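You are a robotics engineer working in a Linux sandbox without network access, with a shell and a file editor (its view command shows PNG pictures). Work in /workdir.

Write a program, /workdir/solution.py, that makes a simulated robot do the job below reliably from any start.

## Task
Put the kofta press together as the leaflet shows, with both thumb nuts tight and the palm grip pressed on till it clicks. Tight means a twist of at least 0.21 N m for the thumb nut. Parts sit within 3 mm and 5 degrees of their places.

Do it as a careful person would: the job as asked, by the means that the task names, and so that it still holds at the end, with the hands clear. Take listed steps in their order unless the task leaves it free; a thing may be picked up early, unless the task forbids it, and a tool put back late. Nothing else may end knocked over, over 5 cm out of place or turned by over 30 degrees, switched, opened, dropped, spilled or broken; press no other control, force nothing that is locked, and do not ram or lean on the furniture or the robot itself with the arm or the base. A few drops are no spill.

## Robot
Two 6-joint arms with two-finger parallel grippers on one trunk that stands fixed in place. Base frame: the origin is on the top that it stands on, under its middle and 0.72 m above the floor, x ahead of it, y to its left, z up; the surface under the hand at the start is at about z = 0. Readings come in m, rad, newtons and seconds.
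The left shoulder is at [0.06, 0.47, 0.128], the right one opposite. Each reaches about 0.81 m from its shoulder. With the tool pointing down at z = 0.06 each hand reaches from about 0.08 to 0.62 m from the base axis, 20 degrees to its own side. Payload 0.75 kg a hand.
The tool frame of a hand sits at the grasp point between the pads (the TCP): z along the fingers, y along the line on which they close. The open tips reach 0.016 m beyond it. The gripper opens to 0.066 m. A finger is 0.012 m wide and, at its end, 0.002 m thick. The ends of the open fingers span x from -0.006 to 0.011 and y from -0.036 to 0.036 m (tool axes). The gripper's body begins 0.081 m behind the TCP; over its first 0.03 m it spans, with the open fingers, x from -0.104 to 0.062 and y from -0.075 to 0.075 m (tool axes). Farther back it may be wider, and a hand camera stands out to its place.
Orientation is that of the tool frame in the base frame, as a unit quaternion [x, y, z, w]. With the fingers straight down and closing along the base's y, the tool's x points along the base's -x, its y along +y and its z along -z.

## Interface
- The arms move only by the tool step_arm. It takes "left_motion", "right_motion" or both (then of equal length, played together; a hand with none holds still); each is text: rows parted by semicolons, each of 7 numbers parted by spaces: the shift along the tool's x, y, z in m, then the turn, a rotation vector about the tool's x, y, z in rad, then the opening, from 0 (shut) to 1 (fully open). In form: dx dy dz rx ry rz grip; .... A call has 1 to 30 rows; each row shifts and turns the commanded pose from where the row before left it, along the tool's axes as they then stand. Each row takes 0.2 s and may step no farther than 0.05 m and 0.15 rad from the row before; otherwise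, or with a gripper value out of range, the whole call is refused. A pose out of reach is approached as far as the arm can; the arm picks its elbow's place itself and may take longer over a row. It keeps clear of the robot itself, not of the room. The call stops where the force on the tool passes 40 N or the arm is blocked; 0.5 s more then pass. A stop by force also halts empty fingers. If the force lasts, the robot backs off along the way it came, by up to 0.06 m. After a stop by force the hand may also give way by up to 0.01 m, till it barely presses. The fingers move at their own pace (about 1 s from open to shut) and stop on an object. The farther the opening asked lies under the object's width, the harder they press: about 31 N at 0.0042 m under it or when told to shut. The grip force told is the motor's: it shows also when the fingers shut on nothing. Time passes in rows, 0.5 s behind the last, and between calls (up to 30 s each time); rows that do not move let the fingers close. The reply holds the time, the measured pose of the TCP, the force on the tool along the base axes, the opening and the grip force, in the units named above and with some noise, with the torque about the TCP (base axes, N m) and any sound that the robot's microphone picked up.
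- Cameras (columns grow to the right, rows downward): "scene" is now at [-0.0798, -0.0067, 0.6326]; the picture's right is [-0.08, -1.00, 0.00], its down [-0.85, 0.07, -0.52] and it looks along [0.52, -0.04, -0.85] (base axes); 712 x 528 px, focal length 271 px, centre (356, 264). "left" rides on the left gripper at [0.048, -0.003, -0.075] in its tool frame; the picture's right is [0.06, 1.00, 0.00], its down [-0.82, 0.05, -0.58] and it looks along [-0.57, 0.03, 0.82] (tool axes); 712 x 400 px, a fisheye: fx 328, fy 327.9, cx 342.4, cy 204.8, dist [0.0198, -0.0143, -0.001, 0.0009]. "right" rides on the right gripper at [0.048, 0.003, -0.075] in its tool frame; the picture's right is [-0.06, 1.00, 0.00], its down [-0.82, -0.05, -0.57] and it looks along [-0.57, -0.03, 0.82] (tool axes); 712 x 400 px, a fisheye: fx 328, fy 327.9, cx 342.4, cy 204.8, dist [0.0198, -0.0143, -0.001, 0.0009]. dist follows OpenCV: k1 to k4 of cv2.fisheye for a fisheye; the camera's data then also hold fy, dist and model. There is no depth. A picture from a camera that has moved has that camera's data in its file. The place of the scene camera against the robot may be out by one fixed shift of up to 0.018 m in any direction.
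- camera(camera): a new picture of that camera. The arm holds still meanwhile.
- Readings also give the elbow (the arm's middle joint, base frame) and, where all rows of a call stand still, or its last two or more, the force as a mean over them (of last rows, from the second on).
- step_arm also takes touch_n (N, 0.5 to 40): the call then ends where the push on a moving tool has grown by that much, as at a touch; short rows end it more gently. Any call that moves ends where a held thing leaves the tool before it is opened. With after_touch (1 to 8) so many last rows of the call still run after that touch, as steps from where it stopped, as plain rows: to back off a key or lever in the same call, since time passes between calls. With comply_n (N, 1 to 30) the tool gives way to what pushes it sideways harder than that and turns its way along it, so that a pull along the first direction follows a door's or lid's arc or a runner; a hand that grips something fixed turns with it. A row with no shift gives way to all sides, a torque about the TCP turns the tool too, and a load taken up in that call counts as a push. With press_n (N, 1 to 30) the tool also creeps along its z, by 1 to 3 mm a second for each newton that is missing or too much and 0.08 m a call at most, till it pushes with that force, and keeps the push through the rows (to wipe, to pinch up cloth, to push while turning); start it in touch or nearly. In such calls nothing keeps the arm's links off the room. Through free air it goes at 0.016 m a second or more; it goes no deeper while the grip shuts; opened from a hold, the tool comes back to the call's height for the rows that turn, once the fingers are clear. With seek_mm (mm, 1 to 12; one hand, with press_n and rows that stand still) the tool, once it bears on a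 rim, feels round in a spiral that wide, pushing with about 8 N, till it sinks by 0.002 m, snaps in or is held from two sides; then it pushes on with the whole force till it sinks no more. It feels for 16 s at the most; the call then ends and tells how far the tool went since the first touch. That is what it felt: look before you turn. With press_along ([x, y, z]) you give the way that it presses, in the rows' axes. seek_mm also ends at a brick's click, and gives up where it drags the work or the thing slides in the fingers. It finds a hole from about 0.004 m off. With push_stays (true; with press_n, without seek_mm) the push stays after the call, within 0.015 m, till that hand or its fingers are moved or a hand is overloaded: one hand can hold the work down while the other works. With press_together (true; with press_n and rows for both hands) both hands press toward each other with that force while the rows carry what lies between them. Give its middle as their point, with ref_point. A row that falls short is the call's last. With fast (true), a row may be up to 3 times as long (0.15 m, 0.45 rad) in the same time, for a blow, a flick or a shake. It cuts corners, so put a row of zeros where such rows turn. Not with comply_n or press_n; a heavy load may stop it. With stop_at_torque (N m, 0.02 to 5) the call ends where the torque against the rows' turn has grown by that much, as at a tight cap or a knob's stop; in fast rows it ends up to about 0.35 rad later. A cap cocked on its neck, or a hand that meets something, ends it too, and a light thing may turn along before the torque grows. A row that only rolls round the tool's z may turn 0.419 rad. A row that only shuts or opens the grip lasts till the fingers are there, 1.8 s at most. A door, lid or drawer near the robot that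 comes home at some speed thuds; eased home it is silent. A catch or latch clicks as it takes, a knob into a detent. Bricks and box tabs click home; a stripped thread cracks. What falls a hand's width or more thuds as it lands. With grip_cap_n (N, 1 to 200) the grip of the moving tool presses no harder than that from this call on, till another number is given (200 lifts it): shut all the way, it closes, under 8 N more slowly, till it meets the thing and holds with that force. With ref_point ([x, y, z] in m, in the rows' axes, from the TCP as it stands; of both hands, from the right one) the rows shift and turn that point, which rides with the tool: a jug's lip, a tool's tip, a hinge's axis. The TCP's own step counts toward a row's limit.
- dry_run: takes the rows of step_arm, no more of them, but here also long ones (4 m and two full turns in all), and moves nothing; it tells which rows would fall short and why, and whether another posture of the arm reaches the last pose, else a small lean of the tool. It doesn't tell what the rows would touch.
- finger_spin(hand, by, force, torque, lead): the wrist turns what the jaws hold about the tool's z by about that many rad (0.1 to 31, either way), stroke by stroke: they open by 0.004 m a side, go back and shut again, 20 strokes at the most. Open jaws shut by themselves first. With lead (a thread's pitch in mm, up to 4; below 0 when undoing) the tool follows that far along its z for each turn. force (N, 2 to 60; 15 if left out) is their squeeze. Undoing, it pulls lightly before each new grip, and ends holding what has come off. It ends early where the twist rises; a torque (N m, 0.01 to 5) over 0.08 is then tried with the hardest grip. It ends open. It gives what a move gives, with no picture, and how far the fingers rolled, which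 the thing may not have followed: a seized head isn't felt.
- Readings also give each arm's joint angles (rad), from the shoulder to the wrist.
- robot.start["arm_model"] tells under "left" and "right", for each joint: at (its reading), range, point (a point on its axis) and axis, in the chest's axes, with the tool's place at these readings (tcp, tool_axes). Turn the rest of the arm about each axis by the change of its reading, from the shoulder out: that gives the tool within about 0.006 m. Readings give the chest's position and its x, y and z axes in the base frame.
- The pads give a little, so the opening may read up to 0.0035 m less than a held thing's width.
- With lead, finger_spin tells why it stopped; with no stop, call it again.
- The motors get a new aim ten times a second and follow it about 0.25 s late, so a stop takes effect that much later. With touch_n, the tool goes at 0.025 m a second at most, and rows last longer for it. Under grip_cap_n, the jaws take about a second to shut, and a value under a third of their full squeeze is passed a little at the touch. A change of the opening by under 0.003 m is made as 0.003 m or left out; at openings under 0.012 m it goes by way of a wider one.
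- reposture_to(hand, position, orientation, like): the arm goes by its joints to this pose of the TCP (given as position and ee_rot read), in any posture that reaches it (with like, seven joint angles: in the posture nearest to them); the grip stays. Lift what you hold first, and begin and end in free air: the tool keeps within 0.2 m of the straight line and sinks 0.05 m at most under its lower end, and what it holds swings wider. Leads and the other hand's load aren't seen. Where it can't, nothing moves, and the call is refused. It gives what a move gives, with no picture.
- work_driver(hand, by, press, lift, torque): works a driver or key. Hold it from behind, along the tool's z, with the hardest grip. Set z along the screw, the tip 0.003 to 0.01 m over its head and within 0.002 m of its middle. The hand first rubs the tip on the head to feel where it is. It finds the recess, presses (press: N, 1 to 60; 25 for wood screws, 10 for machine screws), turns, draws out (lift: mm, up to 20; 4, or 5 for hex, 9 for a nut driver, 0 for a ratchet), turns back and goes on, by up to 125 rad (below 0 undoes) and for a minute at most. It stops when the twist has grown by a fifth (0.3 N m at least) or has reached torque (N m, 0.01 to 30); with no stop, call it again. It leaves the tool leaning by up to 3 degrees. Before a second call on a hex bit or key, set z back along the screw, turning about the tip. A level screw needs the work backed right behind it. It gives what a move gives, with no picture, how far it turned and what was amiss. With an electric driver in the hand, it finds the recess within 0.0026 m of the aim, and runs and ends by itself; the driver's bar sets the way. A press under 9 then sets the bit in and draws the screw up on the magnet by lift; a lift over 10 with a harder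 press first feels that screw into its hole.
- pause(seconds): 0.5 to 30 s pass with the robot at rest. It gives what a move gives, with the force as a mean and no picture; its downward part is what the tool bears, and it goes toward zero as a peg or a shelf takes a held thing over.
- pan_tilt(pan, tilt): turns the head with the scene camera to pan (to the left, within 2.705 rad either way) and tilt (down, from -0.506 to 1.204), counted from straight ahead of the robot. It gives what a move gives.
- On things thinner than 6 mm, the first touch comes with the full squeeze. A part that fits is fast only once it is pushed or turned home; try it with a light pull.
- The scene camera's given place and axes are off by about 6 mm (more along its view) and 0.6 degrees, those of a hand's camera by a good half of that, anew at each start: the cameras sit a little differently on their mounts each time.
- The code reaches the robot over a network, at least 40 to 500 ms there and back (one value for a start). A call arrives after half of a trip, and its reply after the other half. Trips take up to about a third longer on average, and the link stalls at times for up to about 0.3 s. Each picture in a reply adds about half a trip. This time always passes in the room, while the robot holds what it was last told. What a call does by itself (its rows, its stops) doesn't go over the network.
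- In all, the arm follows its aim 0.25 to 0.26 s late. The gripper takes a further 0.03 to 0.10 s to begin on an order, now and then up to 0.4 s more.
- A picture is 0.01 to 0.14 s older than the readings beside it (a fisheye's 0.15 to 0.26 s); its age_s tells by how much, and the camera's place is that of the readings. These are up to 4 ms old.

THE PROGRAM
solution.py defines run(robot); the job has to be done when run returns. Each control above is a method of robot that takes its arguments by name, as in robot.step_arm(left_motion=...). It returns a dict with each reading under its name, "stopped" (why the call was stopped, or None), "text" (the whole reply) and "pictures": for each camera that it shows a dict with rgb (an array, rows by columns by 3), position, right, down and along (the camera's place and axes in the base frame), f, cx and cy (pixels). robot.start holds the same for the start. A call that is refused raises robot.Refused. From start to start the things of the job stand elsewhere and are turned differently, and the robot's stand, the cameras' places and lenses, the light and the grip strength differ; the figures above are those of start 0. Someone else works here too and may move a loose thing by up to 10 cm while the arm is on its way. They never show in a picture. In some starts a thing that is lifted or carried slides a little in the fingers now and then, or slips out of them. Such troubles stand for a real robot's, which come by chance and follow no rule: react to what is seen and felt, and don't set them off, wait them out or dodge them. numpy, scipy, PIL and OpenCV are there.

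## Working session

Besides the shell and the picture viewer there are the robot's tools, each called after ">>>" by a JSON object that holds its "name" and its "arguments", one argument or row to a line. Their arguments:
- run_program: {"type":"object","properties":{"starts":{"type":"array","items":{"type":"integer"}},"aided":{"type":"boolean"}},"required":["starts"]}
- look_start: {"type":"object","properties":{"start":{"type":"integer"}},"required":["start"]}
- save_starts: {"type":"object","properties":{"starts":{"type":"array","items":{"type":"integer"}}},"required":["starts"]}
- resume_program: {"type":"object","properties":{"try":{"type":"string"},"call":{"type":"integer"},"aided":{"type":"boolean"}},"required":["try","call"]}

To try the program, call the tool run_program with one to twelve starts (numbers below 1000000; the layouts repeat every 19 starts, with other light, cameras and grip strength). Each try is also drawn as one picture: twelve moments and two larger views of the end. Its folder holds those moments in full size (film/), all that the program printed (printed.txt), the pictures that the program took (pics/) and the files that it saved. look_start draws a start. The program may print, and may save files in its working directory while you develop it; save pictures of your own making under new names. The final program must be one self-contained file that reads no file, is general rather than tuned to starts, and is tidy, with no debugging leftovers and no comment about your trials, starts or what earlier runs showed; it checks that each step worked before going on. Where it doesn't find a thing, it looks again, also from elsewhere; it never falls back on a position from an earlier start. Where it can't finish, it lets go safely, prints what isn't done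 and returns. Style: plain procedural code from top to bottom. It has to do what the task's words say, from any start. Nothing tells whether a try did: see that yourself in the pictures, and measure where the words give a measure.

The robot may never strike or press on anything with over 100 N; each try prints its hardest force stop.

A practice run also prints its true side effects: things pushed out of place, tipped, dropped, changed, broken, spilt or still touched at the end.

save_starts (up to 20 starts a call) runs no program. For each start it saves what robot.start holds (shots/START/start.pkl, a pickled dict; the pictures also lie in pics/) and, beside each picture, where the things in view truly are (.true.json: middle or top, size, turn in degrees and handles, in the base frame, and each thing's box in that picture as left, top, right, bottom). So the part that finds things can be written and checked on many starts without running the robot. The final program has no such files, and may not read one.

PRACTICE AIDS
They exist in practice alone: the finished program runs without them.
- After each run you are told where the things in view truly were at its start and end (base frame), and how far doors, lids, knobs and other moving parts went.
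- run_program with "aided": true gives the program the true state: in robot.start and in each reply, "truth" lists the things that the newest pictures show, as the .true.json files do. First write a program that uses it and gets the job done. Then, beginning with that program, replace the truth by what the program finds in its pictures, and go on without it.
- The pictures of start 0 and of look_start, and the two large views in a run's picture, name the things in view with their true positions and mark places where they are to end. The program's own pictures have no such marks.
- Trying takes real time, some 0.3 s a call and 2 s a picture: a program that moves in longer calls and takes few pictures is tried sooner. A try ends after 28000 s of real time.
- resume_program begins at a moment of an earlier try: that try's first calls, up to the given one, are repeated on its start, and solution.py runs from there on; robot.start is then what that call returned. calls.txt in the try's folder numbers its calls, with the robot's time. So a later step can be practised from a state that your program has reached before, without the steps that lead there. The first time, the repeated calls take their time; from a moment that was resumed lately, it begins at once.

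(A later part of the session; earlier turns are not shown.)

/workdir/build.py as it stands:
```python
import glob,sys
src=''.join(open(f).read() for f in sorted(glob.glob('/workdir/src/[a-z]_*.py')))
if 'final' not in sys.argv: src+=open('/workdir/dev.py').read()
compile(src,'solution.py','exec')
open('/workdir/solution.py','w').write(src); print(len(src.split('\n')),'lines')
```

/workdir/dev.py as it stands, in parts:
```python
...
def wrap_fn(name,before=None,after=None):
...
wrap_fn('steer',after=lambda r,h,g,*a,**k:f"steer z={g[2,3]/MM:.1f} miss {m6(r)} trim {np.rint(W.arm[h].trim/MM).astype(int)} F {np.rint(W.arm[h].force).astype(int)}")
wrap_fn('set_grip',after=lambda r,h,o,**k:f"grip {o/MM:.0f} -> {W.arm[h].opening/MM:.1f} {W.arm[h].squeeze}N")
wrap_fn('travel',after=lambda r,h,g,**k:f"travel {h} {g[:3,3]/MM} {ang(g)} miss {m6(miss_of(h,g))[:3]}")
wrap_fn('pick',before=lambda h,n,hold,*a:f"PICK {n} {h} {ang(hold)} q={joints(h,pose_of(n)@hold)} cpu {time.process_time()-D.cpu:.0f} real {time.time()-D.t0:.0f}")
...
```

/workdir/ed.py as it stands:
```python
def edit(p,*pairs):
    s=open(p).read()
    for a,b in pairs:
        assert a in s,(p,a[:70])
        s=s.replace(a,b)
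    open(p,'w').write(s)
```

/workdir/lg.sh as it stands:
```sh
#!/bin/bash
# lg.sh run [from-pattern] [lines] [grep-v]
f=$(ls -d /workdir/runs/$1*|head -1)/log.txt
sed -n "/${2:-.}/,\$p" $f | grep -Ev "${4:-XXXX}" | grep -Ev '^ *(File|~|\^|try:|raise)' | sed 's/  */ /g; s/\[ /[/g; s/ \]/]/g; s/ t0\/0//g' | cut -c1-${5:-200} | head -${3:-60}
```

>>> {"name": "run_program", "arguments": {
  "starts": [0,2,3,5],
  "aided": true
}}

```text
start 0: the program ran to its end; ended at 225 s after 72 calls; force stops 0; side effects: press base is still touched; picture: runs/017_start0/film.png
truly, at the start (base frame, m): press base middle [0.343, 0.095, 0.096], turned 116.0 degrees; drip cup middle [0.478, -0.216, 0.01], turned -94.0 degrees; leg sleeve middle [0.366, 0.428, 0.025], turned 159.0 degrees; leg sleeve middle [0.298, 0.338, 0.037], turned -17.0 degrees; ring cradle middle [0.397, 0.3, 0.02], turned -73.0 degrees; brass nozzle middle [0.181, 0.136, 0.022], turned -52.0 degrees; steel barrel middle [0.229, -0.361, 0.04], turned -124.0 degrees; piston middle [0.327, -0.197, 0.066], turned -39.0 degrees; barrel guide middle [0.318, -0.085, 0.009], turned 175.0 degrees; yoke bar middle [0.483, 0.326, 0.02], turned -73.0 degrees; thumb nut middle [0.476, 0.066, 0.007], turned -165.0 degrees; thumb nut middle [0.238, -0.06, 0.007], turned -123.0 degrees; palm grip middle [0.501, 0.171, 0.014], turned 151.0 degrees; wooden rest middle [0.435, 0.312, 0.008], turned -73.0 degrees; drying board middle [0.252, 0.364, 0.022], turned -77.0 degrees; leaflet middle [0.671, 0.357, 0.133], turned -93.0 degrees
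truly, at the end (base frame, m): press base middle [0.343, 0.095, 0.096], turned 116.0 degrees; drip cup middle [0.478, -0.216, 0.01], turned -94.0 degrees; leg sleeve middle [0.366, 0.428, 0.025], turned 159.0 degrees; leg sleeve middle [0.298, 0.338, 0.037], turned -17.0 degrees; ring cradle middle [0.397, 0.3, 0.02], turned -73.0 degrees; brass nozzle middle [0.181, 0.136, 0.022], turned -52.0 degrees; steel barrel middle [0.229, -0.361, 0.04], turned -124.0 degrees; piston middle [0.327, -0.197, 0.066], turned -39.0 degrees; barrel guide middle [0.318, -0.085, 0.009], turned 175.0 degrees; yoke bar middle [0.483, 0.326, 0.02], turned -73.0 degrees; thumb nut middle [0.476, 0.066, 0.007], turned -165.0 degrees; thumb nut middle [0.238, -0.06, 0.007], turned -123.0 degrees; palm grip middle [0.501, 0.171, 0.014], turned 151.0 degrees; wooden rest middle [0.435, 0.312, 0.008], turned -73.0 degrees; drying board middle [0.252, 0.364, 0.022], turned -77.0 degrees; leaflet middle [0.671, 0.357, 0.133], turned -93.0 degrees
    t=after(r,*a,**k)
TypeError: <lambda>() takes 3 positional arguments but 4 were given

cpu 33

start 2: the program ran to its end; ended at 209 s after 68 calls; force stops 0; side effects: press cup is still touched; picture: runs/017_start2/film.png
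truly, at the start (base frame, m): press base middle [0.286, -0.105, 0.096], turned 93.0 degrees; drip cup middle [0.449, 0.084, 0.01], turned 179.0 degrees; leg sleeve middle [0.055, 0.202, 0.025], turned -92.0 degrees; leg sleeve middle [0.414, -0.034, 0.025], turned -115.0 degrees; ring cradle middle [0.256, 0.248, 0.02], turned -71.0 degrees; brass nozzle middle [0.358, 0.077, 0.022], turned 81.0 degrees; steel barrel middle [0.167, -0.128, 0.04], turned -152.0 degrees; piston middle [0.498, -0.068, 0.066], turned 67.0 degrees; barrel guide middle [0.148, -0.343, 0.009], turned 7.0 degrees; yoke bar middle [0.341, 0.277, 0.02], turned -71.0 degrees; thumb nut middle [0.283, 0.088, 0.007], turned 68.0 degrees; thumb nut middle [0.336, -0.283, 0.007], turned -177.0 degrees; palm grip middle [0.153, -0.265, 0.014], turned -104.0 degrees; wooden rest middle [0.294, 0.261, 0.008], turned -71.0 degrees; leaflet middle [0.616, 0.245, 0.133], turned -88.0 degrees; drying board middle [0.108, 0.232, 0.022], turned -76.0 degrees
truly, at the end (base frame, m): press base middle [0.286, -0.105, 0.096], turned 93.0 degrees; drip cup middle [0.45, 0.085, 0.01], turned 178.0 degrees; leg sleeve middle [0.055, 0.202, 0.025], turned -92.0 degrees; leg sleeve middle [0.414, -0.034, 0.025], turned -115.0 degrees; ring cradle middle [0.256, 0.248, 0.02], turned -71.0 degrees; brass nozzle middle [0.358, 0.077, 0.022], turned 81.0 degrees; steel barrel middle [0.167, -0.128, 0.04], turned -152.0 degrees; piston middle [0.498, -0.068, 0.066], turned 67.0 degrees; barrel guide middle [0.148, -0.343, 0.009], turned 7.0 degrees; yoke bar middle [0.341, 0.277, 0.02], turned -71.0 degrees; thumb nut middle [0.283, 0.088, 0.007], turned 68.0 degrees; thumb nut middle [0.336, -0.283, 0.007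], turned -177.0 degrees; palm grip middle [0.153, -0.265, 0.014], turned -104.0 degrees; leaflet middle [0.616, 0.245, 0.133], turned -88.0 degrees; wooden rest middle [0.294, 0.261, 0.008], turned -71.0 degrees; drying board middle [0.108, 0.232, 0.022], turned -76.0 degrees
    t=after(r,*a,**k)
TypeError: <lambda>() takes 3 positional arguments but 4 were given

cpu 28

start 3: the program ran to its end; ended at 246 s after 71 calls; force stops 0; side effects: press cup is still touched; picture: runs/017_start3/film.png
truly, at the start (base frame, m): press base middle [0.291, -0.099, 0.096], turned 70.0 degrees; drip cup middle [0.605, -0.152, 0.01], turned -73.0 degrees; leg sleeve middle [0.498, -0.037, 0.025], turned 113.0 degrees; leg sleeve middle [0.533, -0.101, 0.025], turned -157.0 degrees; ring cradle middle [0.431, 0.174, 0.02], turned -68.0 degrees; brass nozzle middle [0.173, 0.334, 0.022], turned -12.0 degrees; steel barrel middle [0.472, -0.321, 0.04], turned 87.0 degrees; piston middle [0.192, -0.275, 0.066], turned -57.0 degrees; barrel guide middle [0.297, -0.475, 0.009], turned -52.0 degrees; yoke bar middle [0.515, 0.207, 0.02], turned -68.0 degrees; thumb nut middle [0.469, -0.431, 0.007], turned 91.0 degrees; thumb nut middle [0.32, -0.32, 0.007], turned -108.0 degrees; palm grip middle [0.648, -0.372, 0.014], turned 145.0 degrees; drying board middle [0.255, 0.194, 0.022], turned -69.0 degrees; wooden rest middle [0.468, 0.189, 0.008], turned -68.0 degrees; leaflet middle [0.708, 0.199, 0.133], turned -84.0 degrees
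truly, at the end (base frame, m): press base middle [0.291, -0.099, 0.096], turned 70.0 degrees; drip cup middle [0.606, -0.151, 0.01], turned -73.0 degrees; leg sleeve middle [0.498, -0.037, 0.025], turned 113.0 degrees; leg sleeve middle [0.533, -0.101, 0.025], turned -157.0 degrees; ring cradle middle [0.431, 0.174, 0.02], turned -68.0 degrees; brass nozzle middle [0.173, 0.334, 0.022], turned -12.0 degrees; steel barrel middle [0.472, -0.321, 0.04], turned 87.0 degrees; piston middle [0.192, -0.275, 0.066], turned -57.0 degrees; barrel guide middle [0.297, -0.475, 0.009], turned -52.0 degrees; yoke bar middle [0.515, 0.207, 0.02], turned -68.0 degrees; thumb nut middle [0.469, -0.431, 0.007], turned 91.0 degrees; thumb nut middle [0.32, -0.32, 0.007], turned -108.0 degrees; palm grip middle [0.648, -0.372, 0.014], turned 145.0 degrees; wooden rest middle [0.468, 0.189, 0.008], turned -68.0 degrees; leaflet middle [0.708, 0.199, 0.133], turned -84.0 degrees
    t=after(r,*a,**k)
TypeError: <lambda>() takes 3 positional arguments but 4 were given

cpu 30

start 5: the program ran to its end; ended at 216 s after 70 calls; force stops 0; side effects: press base is still touched; picture: runs/017_start5/film.png
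truly, at the start (base frame, m): press base middle [0.415, 0.064, 0.096], turned -90.0 degrees; drip cup middle [0.487, -0.112, 0.01], turned -152.0 degrees; leg sleeve middle [0.469, 0.473, 0.025], turned -41.0 degrees; leg sleeve middle [0.289, -0.007, 0.025], turned 71.0 degrees; ring cradle middle [0.438, 0.326, 0.02], turned -89.0 degrees; brass nozzle middle [0.25, 0.171, 0.022], turned -62.0 degrees; steel barrel middle [0.567, -0.011, 0.04], turned 34.0 degrees; piston middle [0.612, -0.225, 0.066], turned 63.0 degrees; barrel guide middle [0.415, -0.295, 0.009], turned -116.0 degrees; yoke bar middle [0.528, 0.327, 0.02], turned -89.0 degrees; thumb nut middle [0.259, 0.046, 0.007], turned 152.0 degrees; thumb nut middle [0.426, -0.208, 0.007], turned 101.0 degrees; palm grip middle [0.191, -0.262, 0.014], turned -67.0 degrees; wooden rest middle [0.478, 0.327, 0.008], turned -89.0 degrees; drying board middle [0.325, 0.39, 0.022], turned -90.0 degrees
truly, at the end (base frame, m): press base middle [0.415, 0.064, 0.096], turned -90.0 degrees; drip cup middle [0.487, -0.112, 0.01], turned -152.0 degrees; leg sleeve middle [0.469, 0.473, 0.025], turned -41.0 degrees; leg sleeve middle [0.289, -0.007, 0.025], turned 71.0 degrees; ring cradle middle [0.438, 0.326, 0.02], turned -89.0 degrees; brass nozzle middle [0.25, 0.171, 0.022], turned -62.0 degrees; steel barrel middle [0.567, -0.011, 0.04], turned 34.0 degrees; piston middle [0.612, -0.225, 0.066], turned 63.0 degrees; barrel guide middle [0.415, -0.295, 0.009], turned -116.0 degrees; yoke bar middle [0.528, 0.327, 0.02], turned -89.0 degrees; thumb nut middle [0.259, 0.046, 0.007], turned 152.0 degrees; thumb nut middle [0.426, -0.208, 0.007], turned 101.0 degrees; palm grip middle [0.191, -0.262,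 0.014], turned -67.0 degrees; wooden rest middle [0.478, 0.327, 0.008], turned -89.0 degrees; drying board middle [0.325, 0.39, 0.022], turned -90.0 degrees
    t=after(r,*a,**k)
TypeError: <lambda>() takes 3 positional arguments but 4 were given

cpu 32
```

```bash
cd /workdir && python - <<'E'
from ed import edit
edit('dev.py',("wrap_fn('set_grip',after=lambda r,h,o,**k:","wrap_fn('set_grip',after=lambda r,h,o,*a,**k:"),("wrap_fn('travel',after=lambda r,h,g,**k:","wrap_fn('travel',after=lambda r,h,g,*a,**k:"))
E
python build.py; ./lg.sh 017_start0 . 90 "" 260; cat src/f_paths.py
```

```text
2053 lines
 0 SURVEY 
 3 travel left [270. 560. 340.] tilt 10 miss [1.4 -2.2 2.]
 5 travel right [270. -560. 340.] tilt 10 miss [1.9 2.4 3.2]
 6 pic 1 scene base:0.79 e[0 -8 1]; board:0.76 e[6 -4 0]; rest:none; cradle:0.88 e[8 -2 0]; yoke:0.81 e[8 -3 0]; nozzle:0.81 e[9 -5 0]; guide:0.91 e[7 -6 -1]; piston:0.60 e[8 -7 0]; cup:0.85 e[8 -6 0]; grip:0.94 e[4 -4 -1]; nut:0.98 e[5 -5 0]; nut 2:0.83 e[5 -
 6 CALIBRATE left
 8 travel left [250. 208.2 254.1] tilt 10 miss [0.7 1.3 0.7]
 9 pic 2 left base:0.84 e[-2 -4 1]; board:0.94 e[3 -1 0]; rest:0.80 e[6 -4 0]; cradle:0.51 e[4 -1 0]; nozzle:0.78 e[5 1 0];
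 10 travel left [195.3 107.2 253.9] tilt 10 miss [0.8 -0.6 3.4]
 11 pic 3 left base:0.85 e[0 -2 0]; board:0.48 e[-1 -2 0]; rest:0.81 e[4 -3 0]; nozzle:0.88 e[2 0 0]; cradle:0.65 e[9 3 0]; barrel:0.63 e[3 -2 0]; guide:0.89 e[4 1 -1]; sleeve:0.95 e[5 1 0];
 12 travel left [359.8 246.1 254.] tilt 10 miss [-0.1 -0.3 0.4]
 13 pic 4 left base:0.84 e[2 1 0]; board:0.86 e[3 1 0]; cradle:0.25 e[7 3 0]; nozzle:0.84 e[4 3 0];
 14 travel left [204.9 269.5 170.9] tilt 35 miss [0.8 -1.2 -1.7]
 15 pic 5 left base:0.80 e[2 1 0]; board:0.88 e[5 3 0]; rest:0.81 e[7 2 0]; nozzle:0.93 e[4 5 0]; sleeve:0.93 e[7 4 0]; cradle:0.54 e[9 4 0];
 15 CALIBRATE right
 17 travel left [270. 560. 340.] tilt 10 miss [-0.7 -1.8 3.3]
 19 travel right [272.3 -34.7 254.] tilt 10 miss [0.6 0.4 -0.5]
 20 pic 6 right base:0.75 e[2 3 0]; board:0.72 e[5 5 0]; rest:0.64 e[7 3 0]; guide:0.66 e[1 4 0]; nozzle:0.74 e[4 7 0]; cradle:0.57 e[8 6 0];
 21 travel right [397.3 -78.2 224.5] tilt 20 miss [-0.9 0.8 0.4]
 22 pic 7 right base:0.78 e[4 3 0]; board:0.63 e[8 4 0] t1/0; rest:0.69 e[10 2 0]; guide:0.76 e[3 3 0]; nozzle:0.85 e[6 6 0];
 23 travel right [170.5 46.6 224.5] tilt 20 miss [2.3 -1.3 0.5]
 24 pic 8 right base:0.76 e[5 3 0]; board:0.82 e[10 4 0] t1/0; rest:0.60 e[11 2 0]; nozzle:0.82 e[7 6 0]; guide:0.82 e[4 3 0]; cradle:0.41 e[12 4 0];
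 26 travel right [241.5 -98.5 170.8] tilt 35 miss [-0.3 0.7 -1.7]
 27 pic 9 right base:0.72 e[6 3 0]; board:0.88 e[11 4 0] t1/0; rest:0.73 e[12 2 0]; guide:0.81 e[4 3 0]; piston:0.54 e[5 0 0]; nozzle:0.76 e[8 6 0]; cup:0.90 e[4 -2 0];
 29 travel right [270. -560. 340.] tilt 10 miss [-1.1 2.8 3.8]
 30 pic 10 scene base:0.74 e[5 2 0];
 30 LOCATE barrel
 32 travel right [176.3 -388.6 160.7] tilt 0 miss [0.1 0.3 -2.2]
 33 pic 11 right base:0.91 e[5 2 0]; barrel:0.00 e[-4 1 0]; barrel:0.70 e[-2 3 0];
 33 LOCATE cup
 34 travel right [405.7 -257.4 183.9] tilt 0 miss [0.5 -2.1 2.2]
 35 pic 12 right base:0.69 e[5 2 0]; cup:0.96 e[0 -2 0];
 35 LOCATE piston
 36 travel right [266.6 -253.6 181.7] tilt 0 miss [-1.1 0.9 -2.4]
 37 pic 13 right base:0.84 e[5 2 0]; piston:0.00 e[3 0 0]; piston:0.73 e[1 2 0];
 37 LOCATE guide
 38 travel right [268.9 -150.8 182.7] tilt 0 miss [-0.5 0.8 0.4]
 39 pic 14 right base:0.79 e[5 2 0]; guide:0.00 e[3 2 0]; guide:0.78 e[3 2 0];
 39 LOCATE nut
 40 travel right [203.1 -134.5 183.] tilt 0 miss [0.2 0.2 -0.1]
 41 pic 15 right base:0.69 e[5 2 0]; nut:0.00 e[4 1 0]; nut:0.77 e[2 4 0];
 41 LOCATE nut 2
 43 travel right [270. -560. 340.] tilt 10 miss [1.2 2.3 3.8]
 45 travel left [394.8 139.6 236.2] tilt 0 miss [1.1 2.5 0.6]
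 46 pic 16 left base:0.88 e[5 2 0]; nut 2:0.00 e[5 0 0]; nut 2:0.77 e[5 -2 0];
 46 LOCATE nozzle
 48 travel left [164.2 193.1 142.4] tilt 0 miss [0.9 -0.4 -0.1]
 49 pic 17 left base:0.82 e[5 2 0]; nozzle:0.83 e[6 6 0];
 49 LOCATE grip
 51 travel left [433.4 213.2 187.5] tilt 0 miss [1.2 0. 1.7]
 52 pic 18 left base:0.77 e[5 2 0]; grip:0.93 e[7 -2 0];
 52 LOCATE cradle
 53 travel left [356.5 324.1 140.7] tilt 0 miss [0.8 0.8 -0.3]
 54 pic 19 left base:0.91 e[5 2 0]; cradle:0.00 e[12 2 0]; cradle:0.78 e[10 1 0];
 54 LOCATE yoke
 55 travel left [439.2 341.6 140.7] tilt 0 miss [2.4 -1.2 2.5]
 56 pic 20 left base:0.76 e[5 1 0]; yoke:0.88 e[11 -1 0];
 56 LOCATE sleeve
 57 travel left [257. 364.3 157.6] tilt 0 miss [0.1 0.2 -2.]
 58 pic 21 left base:0.96 e[5 1 0]; sleeve:0.84 e[11 3 0];
 58 LOCATE sleeve 2
 59 travel left [320. 433.7 145.7] tilt 0 miss [2.3 -0.1 2.8]
 60 pic 22 left base:0.90 e[5 1 0]; sleeve 2:0.94 e[13 1 0];
 60 ASSEMBLE cup
 60 TOW -0.062 4 right []
 60 DRAG right
 61 travel left [270. 560. 340.] tilt 10 miss [2.4 -1.7 1.3]
 64 travel right [348.3 31.4 70.9] tilt 55 miss [1.7 -2.7 -2.5]
 65 pic 23 right base:0.74 e[4 1 0];
 66 steer z=65.2 miss [0.4 0.2 -0.2 -0.2 0. -0.1] trim [0 0 -3 5 -4 -8] F [-2 -4 2]
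 67 steer z=61.2 miss [0. -1.8 -1.3 0.2 -0.1 -0.4] trim [0 -1 1 1 -3 -3] F [-1 -5 2]
 68 pic 24 right base:0.71 e[4 1 0];
 69 steer z=58.9 miss [0. -1.6 -1.7 -0.4 0.2 -0.1] trim [0 0 1 4 -2 -6] F [-1 -3 1]
 70 steer z=53.1 miss [-0.3 1.7 0.6 0.1 -0. 0.1] trim [0 1 -1 5 -2 -8] F [-2 -4 3]
 71 steer z=50.8 miss [0.5 -0.6 0.1 0.1 0.2 0.] trim [-1 -1 0 7 -4 -9] F [-1 -5 2]
 72 Traceback (most recent call last):
 while steps and succeeds(*steps[0][1:]):
 step(*arguments)
 bring_base()
 drag(hand, hold, rod, poses)
 close_in(hand, "base", hold, 8 * MM, 40 * MM)
 set_grip(hand, 0, squeeze)
 t=after(r,*a,**k)
TypeError: <lambda>() takes 3 positional arguments but 4 were given

 72 END cpu 33.182111497 real 246.18501353263855
# ---------------------------------------------------------------- keeping clear

# Balls (x, y, z, radius) that fill a finger, y counted from its pad, and the rest of the hand.
FINGER_BALLS = np.array([(x, y, z, r) for xs, y, z, r in (
    ((0.5, 7.5), 1, 14.5, 1.5), ((-1, 4, 8), 2.7, 8, 2.7), ((-3, 8.5), 5, 0, 4), ((-5, 2, 9), 7.5, -9, 5.5),
    ((-7, 9), 10.5, -19, 7.5), ((-9, 10), 13.5, -31, 9.5), ((-13, 13), 18, -45, 13), ((-13, 13), 22, -62, 16))
    for x in xs]) * MM
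BODY_BALLS = np.array(
    [(x, y, -94, 15) for x in (-10, 10) for y in range(-62, 63, 20)] + [(48, 0, -78, 19), (38, 0, -100, 18)]
    + [(-82, 0, -117, 30), (-50, 0, -125, 22), (-15, 0, -120, 32), (-8, 0, -160, 34), (0, 0, -200, 36)]) * MM
HEAD_PIECES = [tube(55, 0, 0, 25, x=10), block(110, 110, 560, 700, x=-70)] + [
    tube(35, 0, z, z + 150, x=-0.2 * z) for z in range(0, 600, 150)]
FOOT_PIECES = [tube(115, 0, 0, 30), tube(80, 0, 0, 160)]
POLE_BALLS = np.array([(5, 0, 0, 64)] + [(-0.27 * z, 0, z, 32) for z in range(40, 400, 25)]) * MM
FOOT_BALLS = np.array([(90 * np.cos(k / 4), 90 * np.sin(k / 4), 5, 20) for k in range(25)]
                      + [(0, 0, 20, 80), (0, 0, 90, 65), (-150, 0, 20, 75)]) * MM


def reachable(hand, T, slack=0.0):
    """The joint angles for T if the arm works well there, or no more than slack from where it does; else None."""
    q = joints(hand, T)
    return q if (q > EASY_RANGE[:, 0] - slack).all() and (q < EASY_RANGE[:, 1] + slack).all() else None


def part_balls(kind):
    balls = []
    for piece in SHAPES[kind]:
        r = max(piece.half.min(), 5 * MM)
        if piece.profile is None:
            xs, ys = (np.linspace(r - h, h - r, int(h / r) + 1) for h in piece.half[:2])
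            spots = np.array(list(itertools.product(xs, ys)))
        else:
            r = min(r, 8 * MM)
            angles = np.arange(10 if piece.half[0] > 1.5 * r else 1) * np.pi / 5
            spots = np.c_[np.cos(angles), np.sin(angles)] * (piece.half[0] - r) * (len(angles) > 1)
        reach = max(0.0, piece.half[2] - r)
        for z in np.linspace(-reach, reach, int(reach / r) + 2):
            balls += [(*(piece.centre + (x, y, z)), r) for x, y in spots]
    return np.array(balls)


def carried(balls, T):
    return np.c_[apply(T, balls[:, :3]), balls[:, 3]]


def hand_balls(opening, load=None):
    """The balls that fill the hand, and the part that it holds (load: its name), in the tool frame."""
    finger = FINGER_BALLS + [0, opening / 2, 0, 0]
    parts = [carried(part_balls(W.things[load].kind), local_pose(load, W.x))] if load else []
    return np.vstack([finger, finger * [1, -1, 1, 1], BODY_BALLS] + parts)


def arm_balls(hand, q, balls):
    elbow, wrist, tool = links(hand, q)
    forearm = np.c_[np.linspace(elbow[:3, 3], wrist[:3, 3], 7), np.full(7, 0.038)]
    return np.vstack([carried(balls, tool), forearm])


def obstacles(without=()):
    """The poses and kinds of all things that are not in a hand."""
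    return [(pose_of(name), thing.kind) for name, thing in W.things.items()
            if name not in without and thing.holder not in SIDE]


def gaps(balls, things):
    """How far each ball is from the nearest of the things (a tenth of a metre at most)."""
    out = np.full(balls.shape[:-1], 0.1)
    for T, kind in things:
        local = apply(inverse(T), balls[..., :3])
        for piece in SHAPES[kind]:
            near = ((local - piece.centre) ** 2).sum(-1) < (np.linalg.norm(piece.half) + 0.08) ** 2
            if near.any():
                out[near] = np.minimum(out[near], piece_distance(piece, local[near]) - balls[..., 3][near])
    return out


def fixed_gaps(balls):
    """How far each ball is from the head's pole and the arms' feet."""
    feet = [piece_distance(piece, balls[..., :3] - shoulder(hand) * [1, 1, 0]) for hand in SIDE for piece in FOOT_PIECES]
    return np.min(feet + [piece_distance(piece, balls[..., :3]) for piece in HEAD_PIECES], 0) - balls[..., 3]


def room(hand, qs, balls, things):
    """The free room round the arm at each of the joint angles qs."""
    balls = np.array([arm_balls(hand, q, balls) for q in qs])
    over_unknown = balls[..., 2] - balls[..., 3] - W.unknown_height
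    return np.min([gaps(balls, things), fixed_gaps(balls) - 0.01, over_unknown + 0.005], 0).min(1)


def other_hand(hand):
    return "left" if hand == "right" else "right"


def outward(hand, point):
    """The direction, seen from above, from a shoulder to a point."""
    return np.arctan2(point[1] - shoulder(hand)[1], point[0] - shoulder(hand)[0])


def joint_path(stops):
    path = []
    for a, b in zip(stops, stops[1:]):
        count = int(np.abs((b - a) * [0.55, 0.55, 0.5, 0.25, 0.25, 0.2]).max() / 0.02) + 1
        path += list(np.linspace(a, b, count + 1)[1:])
    return path


def follow(hand, path):
    """Leads an arm through true postures, and learns its trim from how it ends."""
    arm = W.arm[hand]
    qs = [joints(hand, arm.read)] + [joints(hand, as_read(hand, links(hand, q)[2])) for q in path]
    leads = [FRICTION * np.clip((b - a) / 0.002, -1, 1) for a, b in zip(qs, qs[1:])]
    stopped = send(hand, [links(hand, q + lead + arm.trim / 2)[2] for q, lead in zip(qs[1:], leads)], rest=2)
    if stopped:
        raise Trouble(f"the {hand} arm was stopped on its way: {stopped}")
    arm.goal = qs[-1]
    arm.trim = arm.trim / 2 + 0.7 * (arm.goal - joints(hand, arm.read)).clip(-0.015, 0.015)


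def travel(hand, goal):
    """Takes the tool through free air to the true pose goal."""
    arm, things = W.arm[hand], obstacles()
    balls = hand_balls(max(arm.opening, arm.grip), arm.held)
    start, end = joints(hand, tool_pose(hand)), joints(hand, goal)
    ends = [links(hand, q)[2] for q in (start, end)]
    ends_room = room(hand, [start, end], balls, things)

    def raised(T):
        inward = unit((shoulder(hand) - T[:3, 3]) * [1, 1, 0])
        options = (reachable(hand, moved(T, inward * back + UP * up), 0.08)
                   for up in (0.04, 0.09, 0.15, 0.22, 0.3) for back in (0.0, 0.05, 0.12, 0.2))
        return [[]] + [[q] for q in options if q is not None]

    def is_clear(stops, margin):
        path = joint_path(stops)
        spots = np.array([links(hand, q)[2][:3, 3] for q in path])
        needed = np.min([np.minimum(margin, free - 2 * MM + 0.2 * np.linalg.norm(spots - T[:3, 3], axis=1))
                         for T, free in zip(ends, ends_room)], 0)
        return all((room(hand, path[k::3], balls, things) > needed[k::3]).all() for k in range(min(3, len(path))))

    routes = sorted(([start, *a, *b, end] for a in raised(ends[0]) for b in raised(ends[1])),
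                    key=lambda stops: np.abs(np.diff(stops, axis=0)[:, :3]).sum() + 0.1 * len(stops))
    for margin in (0.045, 0.025, 0.012):
        legs = {}
        for stops in routes:
            for a, b in zip(stops, stops[1:]):
                key = a.tobytes() + b.tobytes()
                if key not in legs:
                    legs[key] = is_clear([a, b], margin)
                if not legs[key]:
                    break
            else:
                return follow(hand, joint_path(stops))
    raise Trouble(f"no free way for the {hand} arm")


def park(hand):
    spot = shift(0.27, 0.56 * SIDE[hand], 0.34)
    if np.linalg.norm(tool_pose(hand)[:3, 3] - spot[:3, 3]) > 0.04:
        travel(hand, spot @ pointing(outward(hand, spot[:3, 3]), 10 * DEG))


def looking_at(hand, point, distance, yaw, tilt):
    """The tool pose that shows a point just above the middle of the hand camera's picture."""
    T = pointing(yaw, tilt)
    return moved(T, point - apply(T @ nominal_mount(hand), [0, -0.12 * distance, distance]))




def visit(hands, point, distances, angles, without=()):
    """Takes a picture of a point from the first free viewpoint among the angles (yaw, tilt). None if there is none."""
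    for (yaw, tilt), hand, distance in itertools.product(angles, hands, distances):
        T = looking_at(hand, point, distance, outward(hand, point) + yaw * DEG, tilt * DEG)
        q, eye = reachable(hand, T), (T @ nominal_mount(hand))[:3, 3]
        if q is not None and room(hand, [q], hand_balls(FULL_OPENING), obstacles())[0] > 0.04 and (
                not hidden(eye, point[None], solids(without))[0]):
            park(other_hand(hand))
            W.arm[hand].grip = FULL_OPENING
            travel(hand, T)
            return picture(hand)
    return None
```

```bash
cd /workdir && cat src/h_plans.py src/g_search.py
```

```text
# ---------------------------------------------------------------- choosing grasps

GRASPS = {  # the width of each part where it is taken, and the heights on it where the pads may lie
    "cup": (50, (14, 17)), "sleeve": (20, (42, 34)), "cradle": (63, (4, 7)), "nozzle": (59, (37, 40)),
    "barrel": (51, (68,)), "piston": (10, (93,)), "guide": (56, (12, 14)), "yoke": (36, (7, 8.5)),
    "nut": (30, (9.5, 12)), "grip": (38, (17, 20))}
PLACES = {  # in the leaflet's order: how high each part comes to rest, and the heights where it meets an opening
    "cup": (16, (22,)), "sleeve": (16, (193,)), "cradle": (66, (193,)), "nozzle": (46, (74, 52)), "barrel": (78, (90,)),
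    "piston": (78, (158,)), "guide": (151, (210, 198, 158)), "yoke": (168, (210, 198, 193)), "nut": (184, (193,)),
    "grip": (199, (210,))}
PARTS = [name for kind in PLACES for name in NAMES if name.split()[0] == kind]
BARS = ("cradle", "yoke")
YAWS = np.arange(24) * 15 * DEG
TILTS = np.array([0, 10, 20, 30, 40, 50, 56, 62, -10, -20, -40, -50]) * DEG
HOVER, LIFT = 35 * MM, 45 * MM
PAD = shift(-3.5 * MM, 0, -10 * MM)  # from the middle of the pads to the TCP


def width_of(kind):
    return GRASPS[kind][0] * MM


def wide_for(kind):
    return min(FULL_OPENING, width_of(kind) + 16 * MM)


def strain(q):
    """How awkward a posture is."""
    return 1.5 * max(0, 1 - q[2]) + max(0, q[2] - 2.3) + 0.15 * abs(q[3]) + 0.06 * abs(q[5]) + max(0, 0.6 - q[4])


def cheapest(hand, options, opening, things, slack=0.0):
    """Of options (cost, tool poses, result), the cost and result of the best that the arm can pass through freely."""
    ranked = []
    for cost, poses, result in options:
        qs = list(itertools.takewhile(lambda q: q is not None, (reachable(hand, T, slack) for T in poses)))
        if len(qs) == len(poses) and np.ptp(qs, axis=0).max() < 1.5:
            ranked.append((cost + max(map(strain, qs)), qs, result))
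    balls, best = hand_balls(opening), (np.inf, None)
    least = np.where(np.r_[balls[:, 2] > 0, [False] * 7], 0.3 * MM, 4 * MM) - 0.02 * slack
    for cost, qs, result in sorted(ranked, key=lambda option: option[0]):
        if cost >= best[0]:
            break
        world = np.array([arm_balls(hand, q, balls) for q in qs])
        if (np.minimum(gaps(world, things), world[..., 2] - world[..., 3]) > least).all() and (
                fixed_gaps(world) > 0.01).all():
            free = gaps(world + [0, 0, 15 * MM, 0], things).min()
            best = min(best, (cost + max(0, 1 - free / (15 * MM)), result), key=lambda option: option[0])
    return best


def fits_hand(kind, hold):
    """Whether the open hand goes round a part with the tool at hold in the part's frame."""
    return gaps(carried(hand_balls(wide_for(kind)), hold), [(np.eye(4), kind)]).min() > 0.5 * MM


def lowering(T, rise, drop=0.0):
    """The poses on the straight way down to drop above T, from rise above it."""
    return [moved(T, UP * up) for up in np.linspace(rise, drop, int((rise - drop) / 0.02) + 2)]


def rise_over(place, seated):
    """How far above its seat the tool begins to lower a part."""
    rise = place.entries[0] + 20 * MM
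    return max(rise, ROD_TOP + 36 * MM - seated[2, 3]) if place.holder else rise


def goal_of(place):
    return pose_of(place.holder) @ place.pose if place.holder else place.pose


def places_on_base(name):
    """The place of a part in the press, in each way that it may be turned."""
    kind = name.split()[0]
    z, entries = PLACES[kind]
    taken = [thing.anchor[0, 3] for other, thing in W.things.items() if other != name and thing.kind == kind and thing.holder]
    return [SimpleNamespace(holder="base", pose=shift(x, 0, z * MM) @ turn("z", spin), cost=0.0,
                            entries=[(entry - z) * MM for entry in entries])
            for x in ((-ROD_X, ROD_X) if kind in TWINS else (0.0,)) if x not in taken
            for spin in ((0, np.pi) if kind in BARS else YAWS)]


def is_seated(name):
    if name not in W.things or W.things[name].holder != "base":
        return False
    T = local_pose(name, W.x)
    return T[2, 3] < (PLACES[W.things[name].kind][0] + 3) * MM and lean(T) < 4 * DEG


def plan_place(hand, name, hold, places, slack=0.0):
    """The best way to set a part down with the tool at hold in its frame: (cost, (place, drop))."""
    kind, options = W.things[name].kind, []
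    for place in places:
        seated = goal_of(place) @ hold
        for drop in (0.0, 0.02, 0.035, 0.048) if kind == "sleeve" and place.holder else (0.0,):
            options.append((place.cost + 15 * drop, lowering(seated, rise_over(place, seated), drop), (place, drop)))
    return cheapest(hand, options, wide_for(kind), obstacles([name]), slack)


def plan_pick(hand, name, holds):
    """The best of the holds to take a part with: (cost, hold)."""
    T, kind = pose_of(name), W.things[name].kind
    options = [(3 * max(0, abs((T @ hold)[2, 1]) - 0.05), [T @ hold @ shift(z=-HOVER), T @ hold @ shift(z=-HOVER / 2), T @ hold,
                                                           moved(T @ hold, UP * LIFT)], hold) for hold in holds]
    return cheapest(hand, options, wide_for(kind), obstacles([name]))


def plan_carry(name, places, hands=SIDE):
    """The best way for one hand to take a part to one of the places: (cost, hand, hold), or None."""
    kind, best = W.things[name].kind, None
    for hand, tilt, (rank, height) in itertools.product(hands, TILTS, enumerate(GRASPS[kind][1])):
        start = 0.5 * abs(tilt) + 0.4 * rank
        holds = [shift(z=height * MM) @ pointing(yaw, tilt) @ PAD for yaw in YAWS]
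        for alike in [holds[k::12] for k in range(12)] if kind in BARS else [holds]:
            if (best and start >= best[0]) or not fits_hand(kind, alike[0]):
                continue
            cost, hold = plan_pick(hand, name, alike)
            if hold is not None and not (best and start + cost >= best[0]):
                cost += start + plan_place(hand, name, hold, places)[0]
                if cost < (best[0] if best else np.inf):
                    best = cost, hand, hold
    return best


def distance_from(hand, points):
    return np.linalg.norm((np.asarray(points) - shoulder(hand))[..., :2], axis=-1)


def on_table(T, cost=0.0):
    return SimpleNamespace(holder=None, pose=T, cost=cost, entries=[0.0])


def table_spots(name, hands, keep_off=()):
    """A few free spots on the table where one hand can stand a part and one take it again, each as a list of places."""
    kind, things, found = W.things[name].kind, obstacles([name]) + list(keep_off), []
    spots = np.array([(x, y, 0.02, width_of(kind) / 2) for x in np.arange(0.1, 0.56, 0.02) for y in np.arange(-0.44, 0.45, 0.02)])
    free = np.minimum(gaps(spots, things), fixed_gaps(spots) - 0.03)
    cost = 20 * (0.07 - free).clip(0) + np.where(free < 0.02, np.inf, 0)
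    for hand, weight in zip(hands, (2, 4)):
        way = distance_from(hand, spots[:, :3])
        cost += weight * (np.abs(way - 0.4) - 0.08).clip(0) + np.where(way > 0.72, np.inf, 0)
    while len(found) < 5 and cost.min() < np.inf:
        spot = spots[cost.argmin(), :2]
        poses = [shift(*spot) @ turn("z", yaw) for yaw in YAWS]
        balls = np.array([carried(part_balls(kind), T) for T in poses])
        clear = np.minimum(gaps(balls, things), fixed_gaps(balls)).min(1) > 12 * MM
        if clear.any():
            found.append([on_table(T, 0.5 * cost.min()) for T in itertools.compress(poses, clear)])
        cost[np.linalg.norm(spots[:, :2] - spot, axis=1) < (0.06 if clear.any() else 0.01)] = np.inf
    return found


def plan_relay(name, places, keep_off=()):
    """The best first leg for a part, to a spot on the table from where it gets to the places: (hand, hold, spot)."""
    thing, error, best = W.things[name], W.x[W.slot[name]], (np.inf, None)
    for first, second in sorted(itertools.product(SIDE, SIDE), key=lambda hands: distance_from(
            hands[0], pose_of(name)[:3, 3]) + distance_from(hands[1], goal_of(places[0])[:3, 3])):
        for spot in table_spots(name, (first, second), keep_off):
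            leg = plan_carry(name, spot, [first]) if best[0] > 2 else None
            if leg and leg[0] < best[0]:
                there = plan_place(first, name, leg[2], spot)[1][0].pose
                W.things[name] = SimpleNamespace(kind=thing.kind, anchor=moved(there, -error[:3], -error[3:]), holder=None)
                onward = plan_carry(name, places, [second])
                W.things[name] = thing
                cost = leg[0] + (onward[0] if onward else 5 + 10 * distance_from(second, there[:3, 3]))
                best = min(best, (cost, (first, leg[2], spot)), key=lambda option: option[0])
    if best[1] is None:
        raise Trouble(f"no hand can take the {name}")
    return best[1]




# ---------------------------------------------------------------- finding things

CELL = 2.5 * MM
GROUND = np.stack([*np.mgrid[-0.15:1.1:CELL, -0.85:0.85:CELL], np.zeros((500, 680))], -1)
COLOURS = {  # the logarithms of red over green, blue over green and brightness, less the table's; and their spreads
    "table": ((-0.02, 0.0, 0.0), (0.06, 0.06, 0.17)), "steel": ((0.0, 0.03, -0.5), (0.07, 0.07, 0.22)),
    "red": ((0.86, 0.16, -0.24), (0.14, 0.07, 0.3)), "wood": ((0.39, -0.09, -0.05), (0.06, 0.06, 0.35)),
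    "white": ((0.17, 0.19, 0.36), (0.06, 0.06, 0.25)), "black": ((0.14, 0.21, -0.55), (0.06, 0.06, 0.25)),
    "brass": ((0.42, -0.52, -0.3), (0.13, 0.17, 0.45)), "brown": ((0.46, 0.08, -0.2), (0.1, 0.06, 0.3))}
LOOKS = {  # the colour of each thing, and the tilts at which it can come to rest; the largest things first
    "base": ("red", (0,)), "board": ("wood", (0,)), "rest": ("wood", (0,)),
    "cradle": ("white", (0,)), "yoke": ("red", (0,)), "nozzle": ("brass", (0, 57, 180)),
    "guide": ("black", (0, 90, 180)), "piston": ("white", (0, 99.6)), "cup": ("white", (0, 90, 180)),
    "grip": ("brown", (0, 48, 180)), "nut": ("brass", (0, 90, 180)), "sleeve": ("black", (0, 90)),
    "barrel": ("steel", (0, 90))}
MISTAKEN_FOR = {"barrel": tuple(COLOURS), "grip": ("red", "brass")}
BARREL_MOUTH = tube(25.5, 0, 79, 80)  # the barrel's wall mirrors the table
TWINS = ("sleeve", "nut")
NAMES = [kind + number for kind in LOOKS for number in ("", " 2")[:1 + (kind in TWINS)]]
SHIFTED = np.array([4 * MM, 4 * MM, 0, 0, 0, 3 * DEG])
TIPPED = np.array([5 * MM, 5 * MM, 5 * MM, 6 * DEG, 6 * DEG, 4 * DEG])


def colour_maps(view):
    """For each colour, how likely the camera sees it where it looks at each point of the table's plane."""
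    if not hasattr(view, "colours"):
        view.eye = eye_pose(view, W.x)
        local = apply(inverse(view.eye), GROUND)
        pixels = project(view, local).astype(np.float32)
        seen = (look_up(view.free, pixels) > 0) & (local[..., 2] > 0.02)
        logs = np.log(cv2.remap(view.image, pixels, None, cv2.INTER_LINEAR) + 8)
        tone = logs @ np.array([[1, 0, 1 / 3], [-1, -1, 1 / 3], [0, 1, 1 / 3]], np.float32)
        middle = seen & (np.abs(GROUND[..., 0] - 0.3) < 0.35) & (np.abs(GROUND[..., 1]) < 0.6)
        green = middle & (tone[..., :2].max(-1) < -0.02)
        tone -= np.median(tone[green], 0) if green.any() else 0
        odds = {colour: (1 + (((tone - np.float32(mean)) / np.float32(spread)) ** 2).sum(-1) / 4) ** -4
                for colour, (mean, spread) in COLOURS.items()}
        total = sum(odds.values()) + 0.001
        view.colours = {colour: odd / total * seen for colour, odd in odds.items()}
        view.colours["steel"] = np.maximum(view.colours["steel"], 0.7 * (seen - view.colours["table"]))
    return view.colours


def table_top(view):
    """The cells of the ground that belong to the table, or that something on it may hide."""
    bare = cv2.erode((colour_maps(view)["table"] > 0.7).astype(np.uint8), np.ones((9, 9)))
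    corners = cv2.boxPoints(cv2.minAreaRect(cv2.findNonZero(bare)))
    return cv2.dilate(cv2.fillConvexPoly(bare, corners.astype(int), 1), np.ones((7, 7)))


def shadow(view, pieces, T):
    """The patch of the ground that the pieces of a thing hide, without its thin rods: the first cell, and a mask."""
    eye, pieces = view.eye[:3, 3], [piece for piece in pieces if piece.half[:2].max() > 6 * MM]
    signs = np.array(list(itertools.product((-1, 1), repeat=3)))
    corners = apply(T, np.vstack([piece.centre + signs * piece.half for piece in pieces]))
    cast = eye + (corners - eye) * eye[2] / (eye[2] - corners[:, 2:]).clip(0.03)
    cells = ((cast - GROUND[0, 0])[:, :2] / CELL).astype(int)
    low = (cells.min(0) - 4).clip(0, np.array(GROUND.shape[:2]) - 2)
    high = np.maximum(cells.max(0) + 5, low + 2)
    patch = GROUND[low[0]:high[0], low[1]:high[1]]
    mask = hidden(eye, patch.reshape(-1, 3) - UP * 2 * MM, [(T, pieces)])
    return low, mask.reshape(patch.shape[:2]).astype(np.uint8)


def coloured_pieces(kind, T):
    return [BARREL_MOUTH] if kind == "barrel" and lean(T) < 0.1 else SHAPES[kind]


def resting(kind, tilt, yaw):
    """The pose of a thing that rests at a tilt, its middle over the origin."""
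    T = turn("z", yaw) @ turn("y", tilt * DEG)
    if SHAPES[kind][0].profile is None:
        return moved(T, -apply(T, middle_of(kind)) * [1, 1, 0])
    r, z = np.vstack([piece.profile for piece in SHAPES[kind] if piece.profile is not None]).T
    lowest = (z * T[2, 2] - r * np.sin(tilt * DEG)).min() if tilt else 0.0
    return moved(T, -apply(T, middle_of(kind)) * [1, 1, 0] - UP * lowest)


def middle_of(kind):
    return SHAPES[kind][0].centre


def centre_of(name):
    return apply(pose_of(name), middle_of(W.things[name].kind))


def floors_under(kind, point, doubt):
    """The heights of the surfaces that a thing may rest on when its middle is within doubt of point."""
    floors = {0.0}
    for name, height in (("board", 12 * MM), ("base", 16 * MM), ("rest", 16 * MM)):
        if name in W.things and kind in GRASPS:
            spot = apply(inverse(pose_of(name)), point * [1, 1, 0] + UP * 8 * MM)
            gap = min(piece_distance(piece, spot) for piece in SHAPES[name]) - (40 * MM if kind in BARS else 0)
            floors |= {height} if gap < doubt else set()
            floors -= {0.0} if gap < 10 * MM - doubt and (name == "rest") == (kind in BARS) else set()
    return floors


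def lay_on(view, paint, kind, T, reach):
    """Shifts a thing by up to reach cells, to where it covers the most of the paint and least paint lies round it."""
    pieces = coloured_pieces(kind, T)
    low, mask = shadow(view, pieces, T)
    rim = cv2.dilate(mask, np.ones((7, 7))) - cv2.dilate(mask, np.ones((3, 3)))
    template = (mask / (mask.sum() + 10) - 0.6 * rim / (rim.sum() + 10)).astype(np.float32)
    window = cv2.getRectSubPix(paint, tuple(np.add(mask.shape, 2 * reach)[::-1].tolist()),
                               tuple((low + (np.array(mask.shape) - 1) / 2)[::-1].tolist()))
    _, score, _, spot = cv2.minMaxLoc(cv2.matchTemplate(window, template, cv2.TM_CCORR))
    way = (np.array(spot[::-1]) - reach) * CELL * (1 - apply(T, pieces[0].centre)[2] / view.eye[2, 3])
    return score, moved(T, [*way, 0])


def paint_for(view, name):
    """Where the colour of a thing shows on the table and is not accounted for by another."""
    kind = name.split()[0]
    paint = (colour_maps(view)[LOOKS[kind][0]] * W.table).astype(np.float32)
    for other, thing in W.things.items():
        if other != name and (other == "leaflet" or LOOKS[thing.kind][0] in (LOOKS[kind][0], *MISTAKEN_FOR.get(kind, ()))):
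            low, mask = shadow(view, SHAPES[thing.kind], pose_of(other))
            paint[low[0]:low[0] + mask.shape[0], low[1]:low[1] + mask.shape[1]] *= 1 - cv2.dilate(mask, np.ones((5, 5)))
    return paint


def guesses_for(view, name, within):
    """Poses in which a thing would explain a patch of its colour, each with how well it does, the best first."""
    kind, paint = name.split()[0], paint_for(view, name)
    size, tilts = int(SHAPES[kind][0].half.max() / CELL), LOOKS[kind][1]
    blurred, eye, guesses = cv2.blur(paint, (size + 2,) * 2), view.eye[:3, 3], []
    blurred = (blurred - 0.7 * cv2.blur(paint, (5 * size,) * 2)) * within
    for _ in range(2 if size > 30 else 5):
        _, height, _, cell = cv2.minMaxLoc(blurred)
        if height < 0.08:
            break
        cv2.circle(blurred, cell, 2 * size + 4, 0, -1)
        spot = GROUND[cell[::-1]]
        for tilt in tilts:
            is_round = tilt % 180 == 0 and kind in GRASPS and kind not in BARS
            for floor in floors_under(kind, spot, 0.06):
                poses = [resting(kind, tilt, yaw) for yaw in ([0.0] if is_round else YAWS)]
                over = spot + (eye - spot) * (floor + apply(poses[0], middle_of(kind))[2]) / eye[2]
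                score, T = max((lay_on(view, paint, kind, moved(T, [*over[:2], floor]), size + 12) for T in poses),
                               key=lambda laid: laid[0])
                score, T = max((lay_on(view, paint, kind, moved(T, 0, UP * more * DEG), 4)
                                for more in ([0] if is_round else (-5, 0, 5))), key=lambda laid: laid[0])
                if floor in floors_under(kind, apply(T, middle_of(kind)), 5 * MM):
                    guesses.append((score - 0.15 * (tilt != tilts[0]), T))
    return sorted(guesses, key=lambda guess: -guess[0])


def find(view, name, within=True, need=0.55):
    """Looks for a thing where it was, then in all the ways that it can rest. Returns the share of its edges found.

    Where its edges don't show but its colour does, it is noted there, roughly.
    """
    known = [(0.0, SHIFTED)] if name in W.things else []
    share = best_fit(view, name, known, 0.8)
    if not share:
        guesses = [guess for guess in guesses_for(view, name, within)[:10] if guess[0] > 0.2]
        share = best_fit(view, name, known + [(guesses[0][0] - score, (T, spread_of(5, 0.3, 0.1, 3)))
                                              for score, T in guesses], need)
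        if not share and guesses and guesses[0][0] > 0.3:
            put(name, guesses[0][1], spread_of(8, 0.3, 0.1, 5))
            tie_to(view, name)
            share = 0.01
        if view.camera in SIDE and name in PARTS and 0 < share < 0.6:
            share = best_fit(view, name, [(0.0, TIPPED)], 0.72) or share
    return share


def is_gone(view, name):
    """Whether the bare table shows where a thing should be."""
    bare, T = colour_maps(view)["table"], pose_of(name)
    low, mask = shadow(view, coloured_pieces(W.things[name].kind, T), T)
    return (bare[low[0]:low[0] + mask.shape[0], low[1]:low[1] + mask.shape[1]] * mask).sum() > 0.5 * mask.sum() + 1


def around(view, point, radius):
    """The cells of the ground that a thing within radius of point may hide."""
    eye = eye_pose(view, W.x)[:3, 3]
    scale = eye[2] / max(0.03, eye[2] - point[2])
    return np.linalg.norm(GROUND - eye - (point - eye) * scale, axis=-1) < radius * scale


def find_leaflet(view):
    """Notes the leaflet, which is only in the way, by the near edge of the largest white patch."""
    def outlines(mask):
        return cv2.findContours(mask, cv2.RETR_EXTERNAL, cv2.CHAIN_APPROX_NONE)[0]

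    white = cv2.morphologyEx((colour_maps(view)["white"] > 0.3).astype(np.uint8), cv2.MORPH_CLOSE, np.ones((9, 9)))
    white = cv2.morphologyEx(cv2.fillPoly(white, outlines(white), 1), cv2.MORPH_OPEN, np.ones((29, 29)))
    for outline in sorted(outlines(white), key=len)[-1:]:
        columns, rows = cv2.approxPolyDP(cv2.convexHull(outline), 4, True)[:, 0].T
        corners = GROUND[rows, columns]
        a, b = min(zip(corners, np.roll(corners, 1, 0)), key=lambda ends: (ends[0] + ends[1])[0] - abs(ends[0] - ends[1])[1])
        yaw = np.arctan((b - a)[0] / (a - b)[1])
        put("leaflet", shift(*(a + b) / 2) @ turn("z", yaw) @ turn("y", 20 * DEG), spread_of(15, 0, 0, 3))
```

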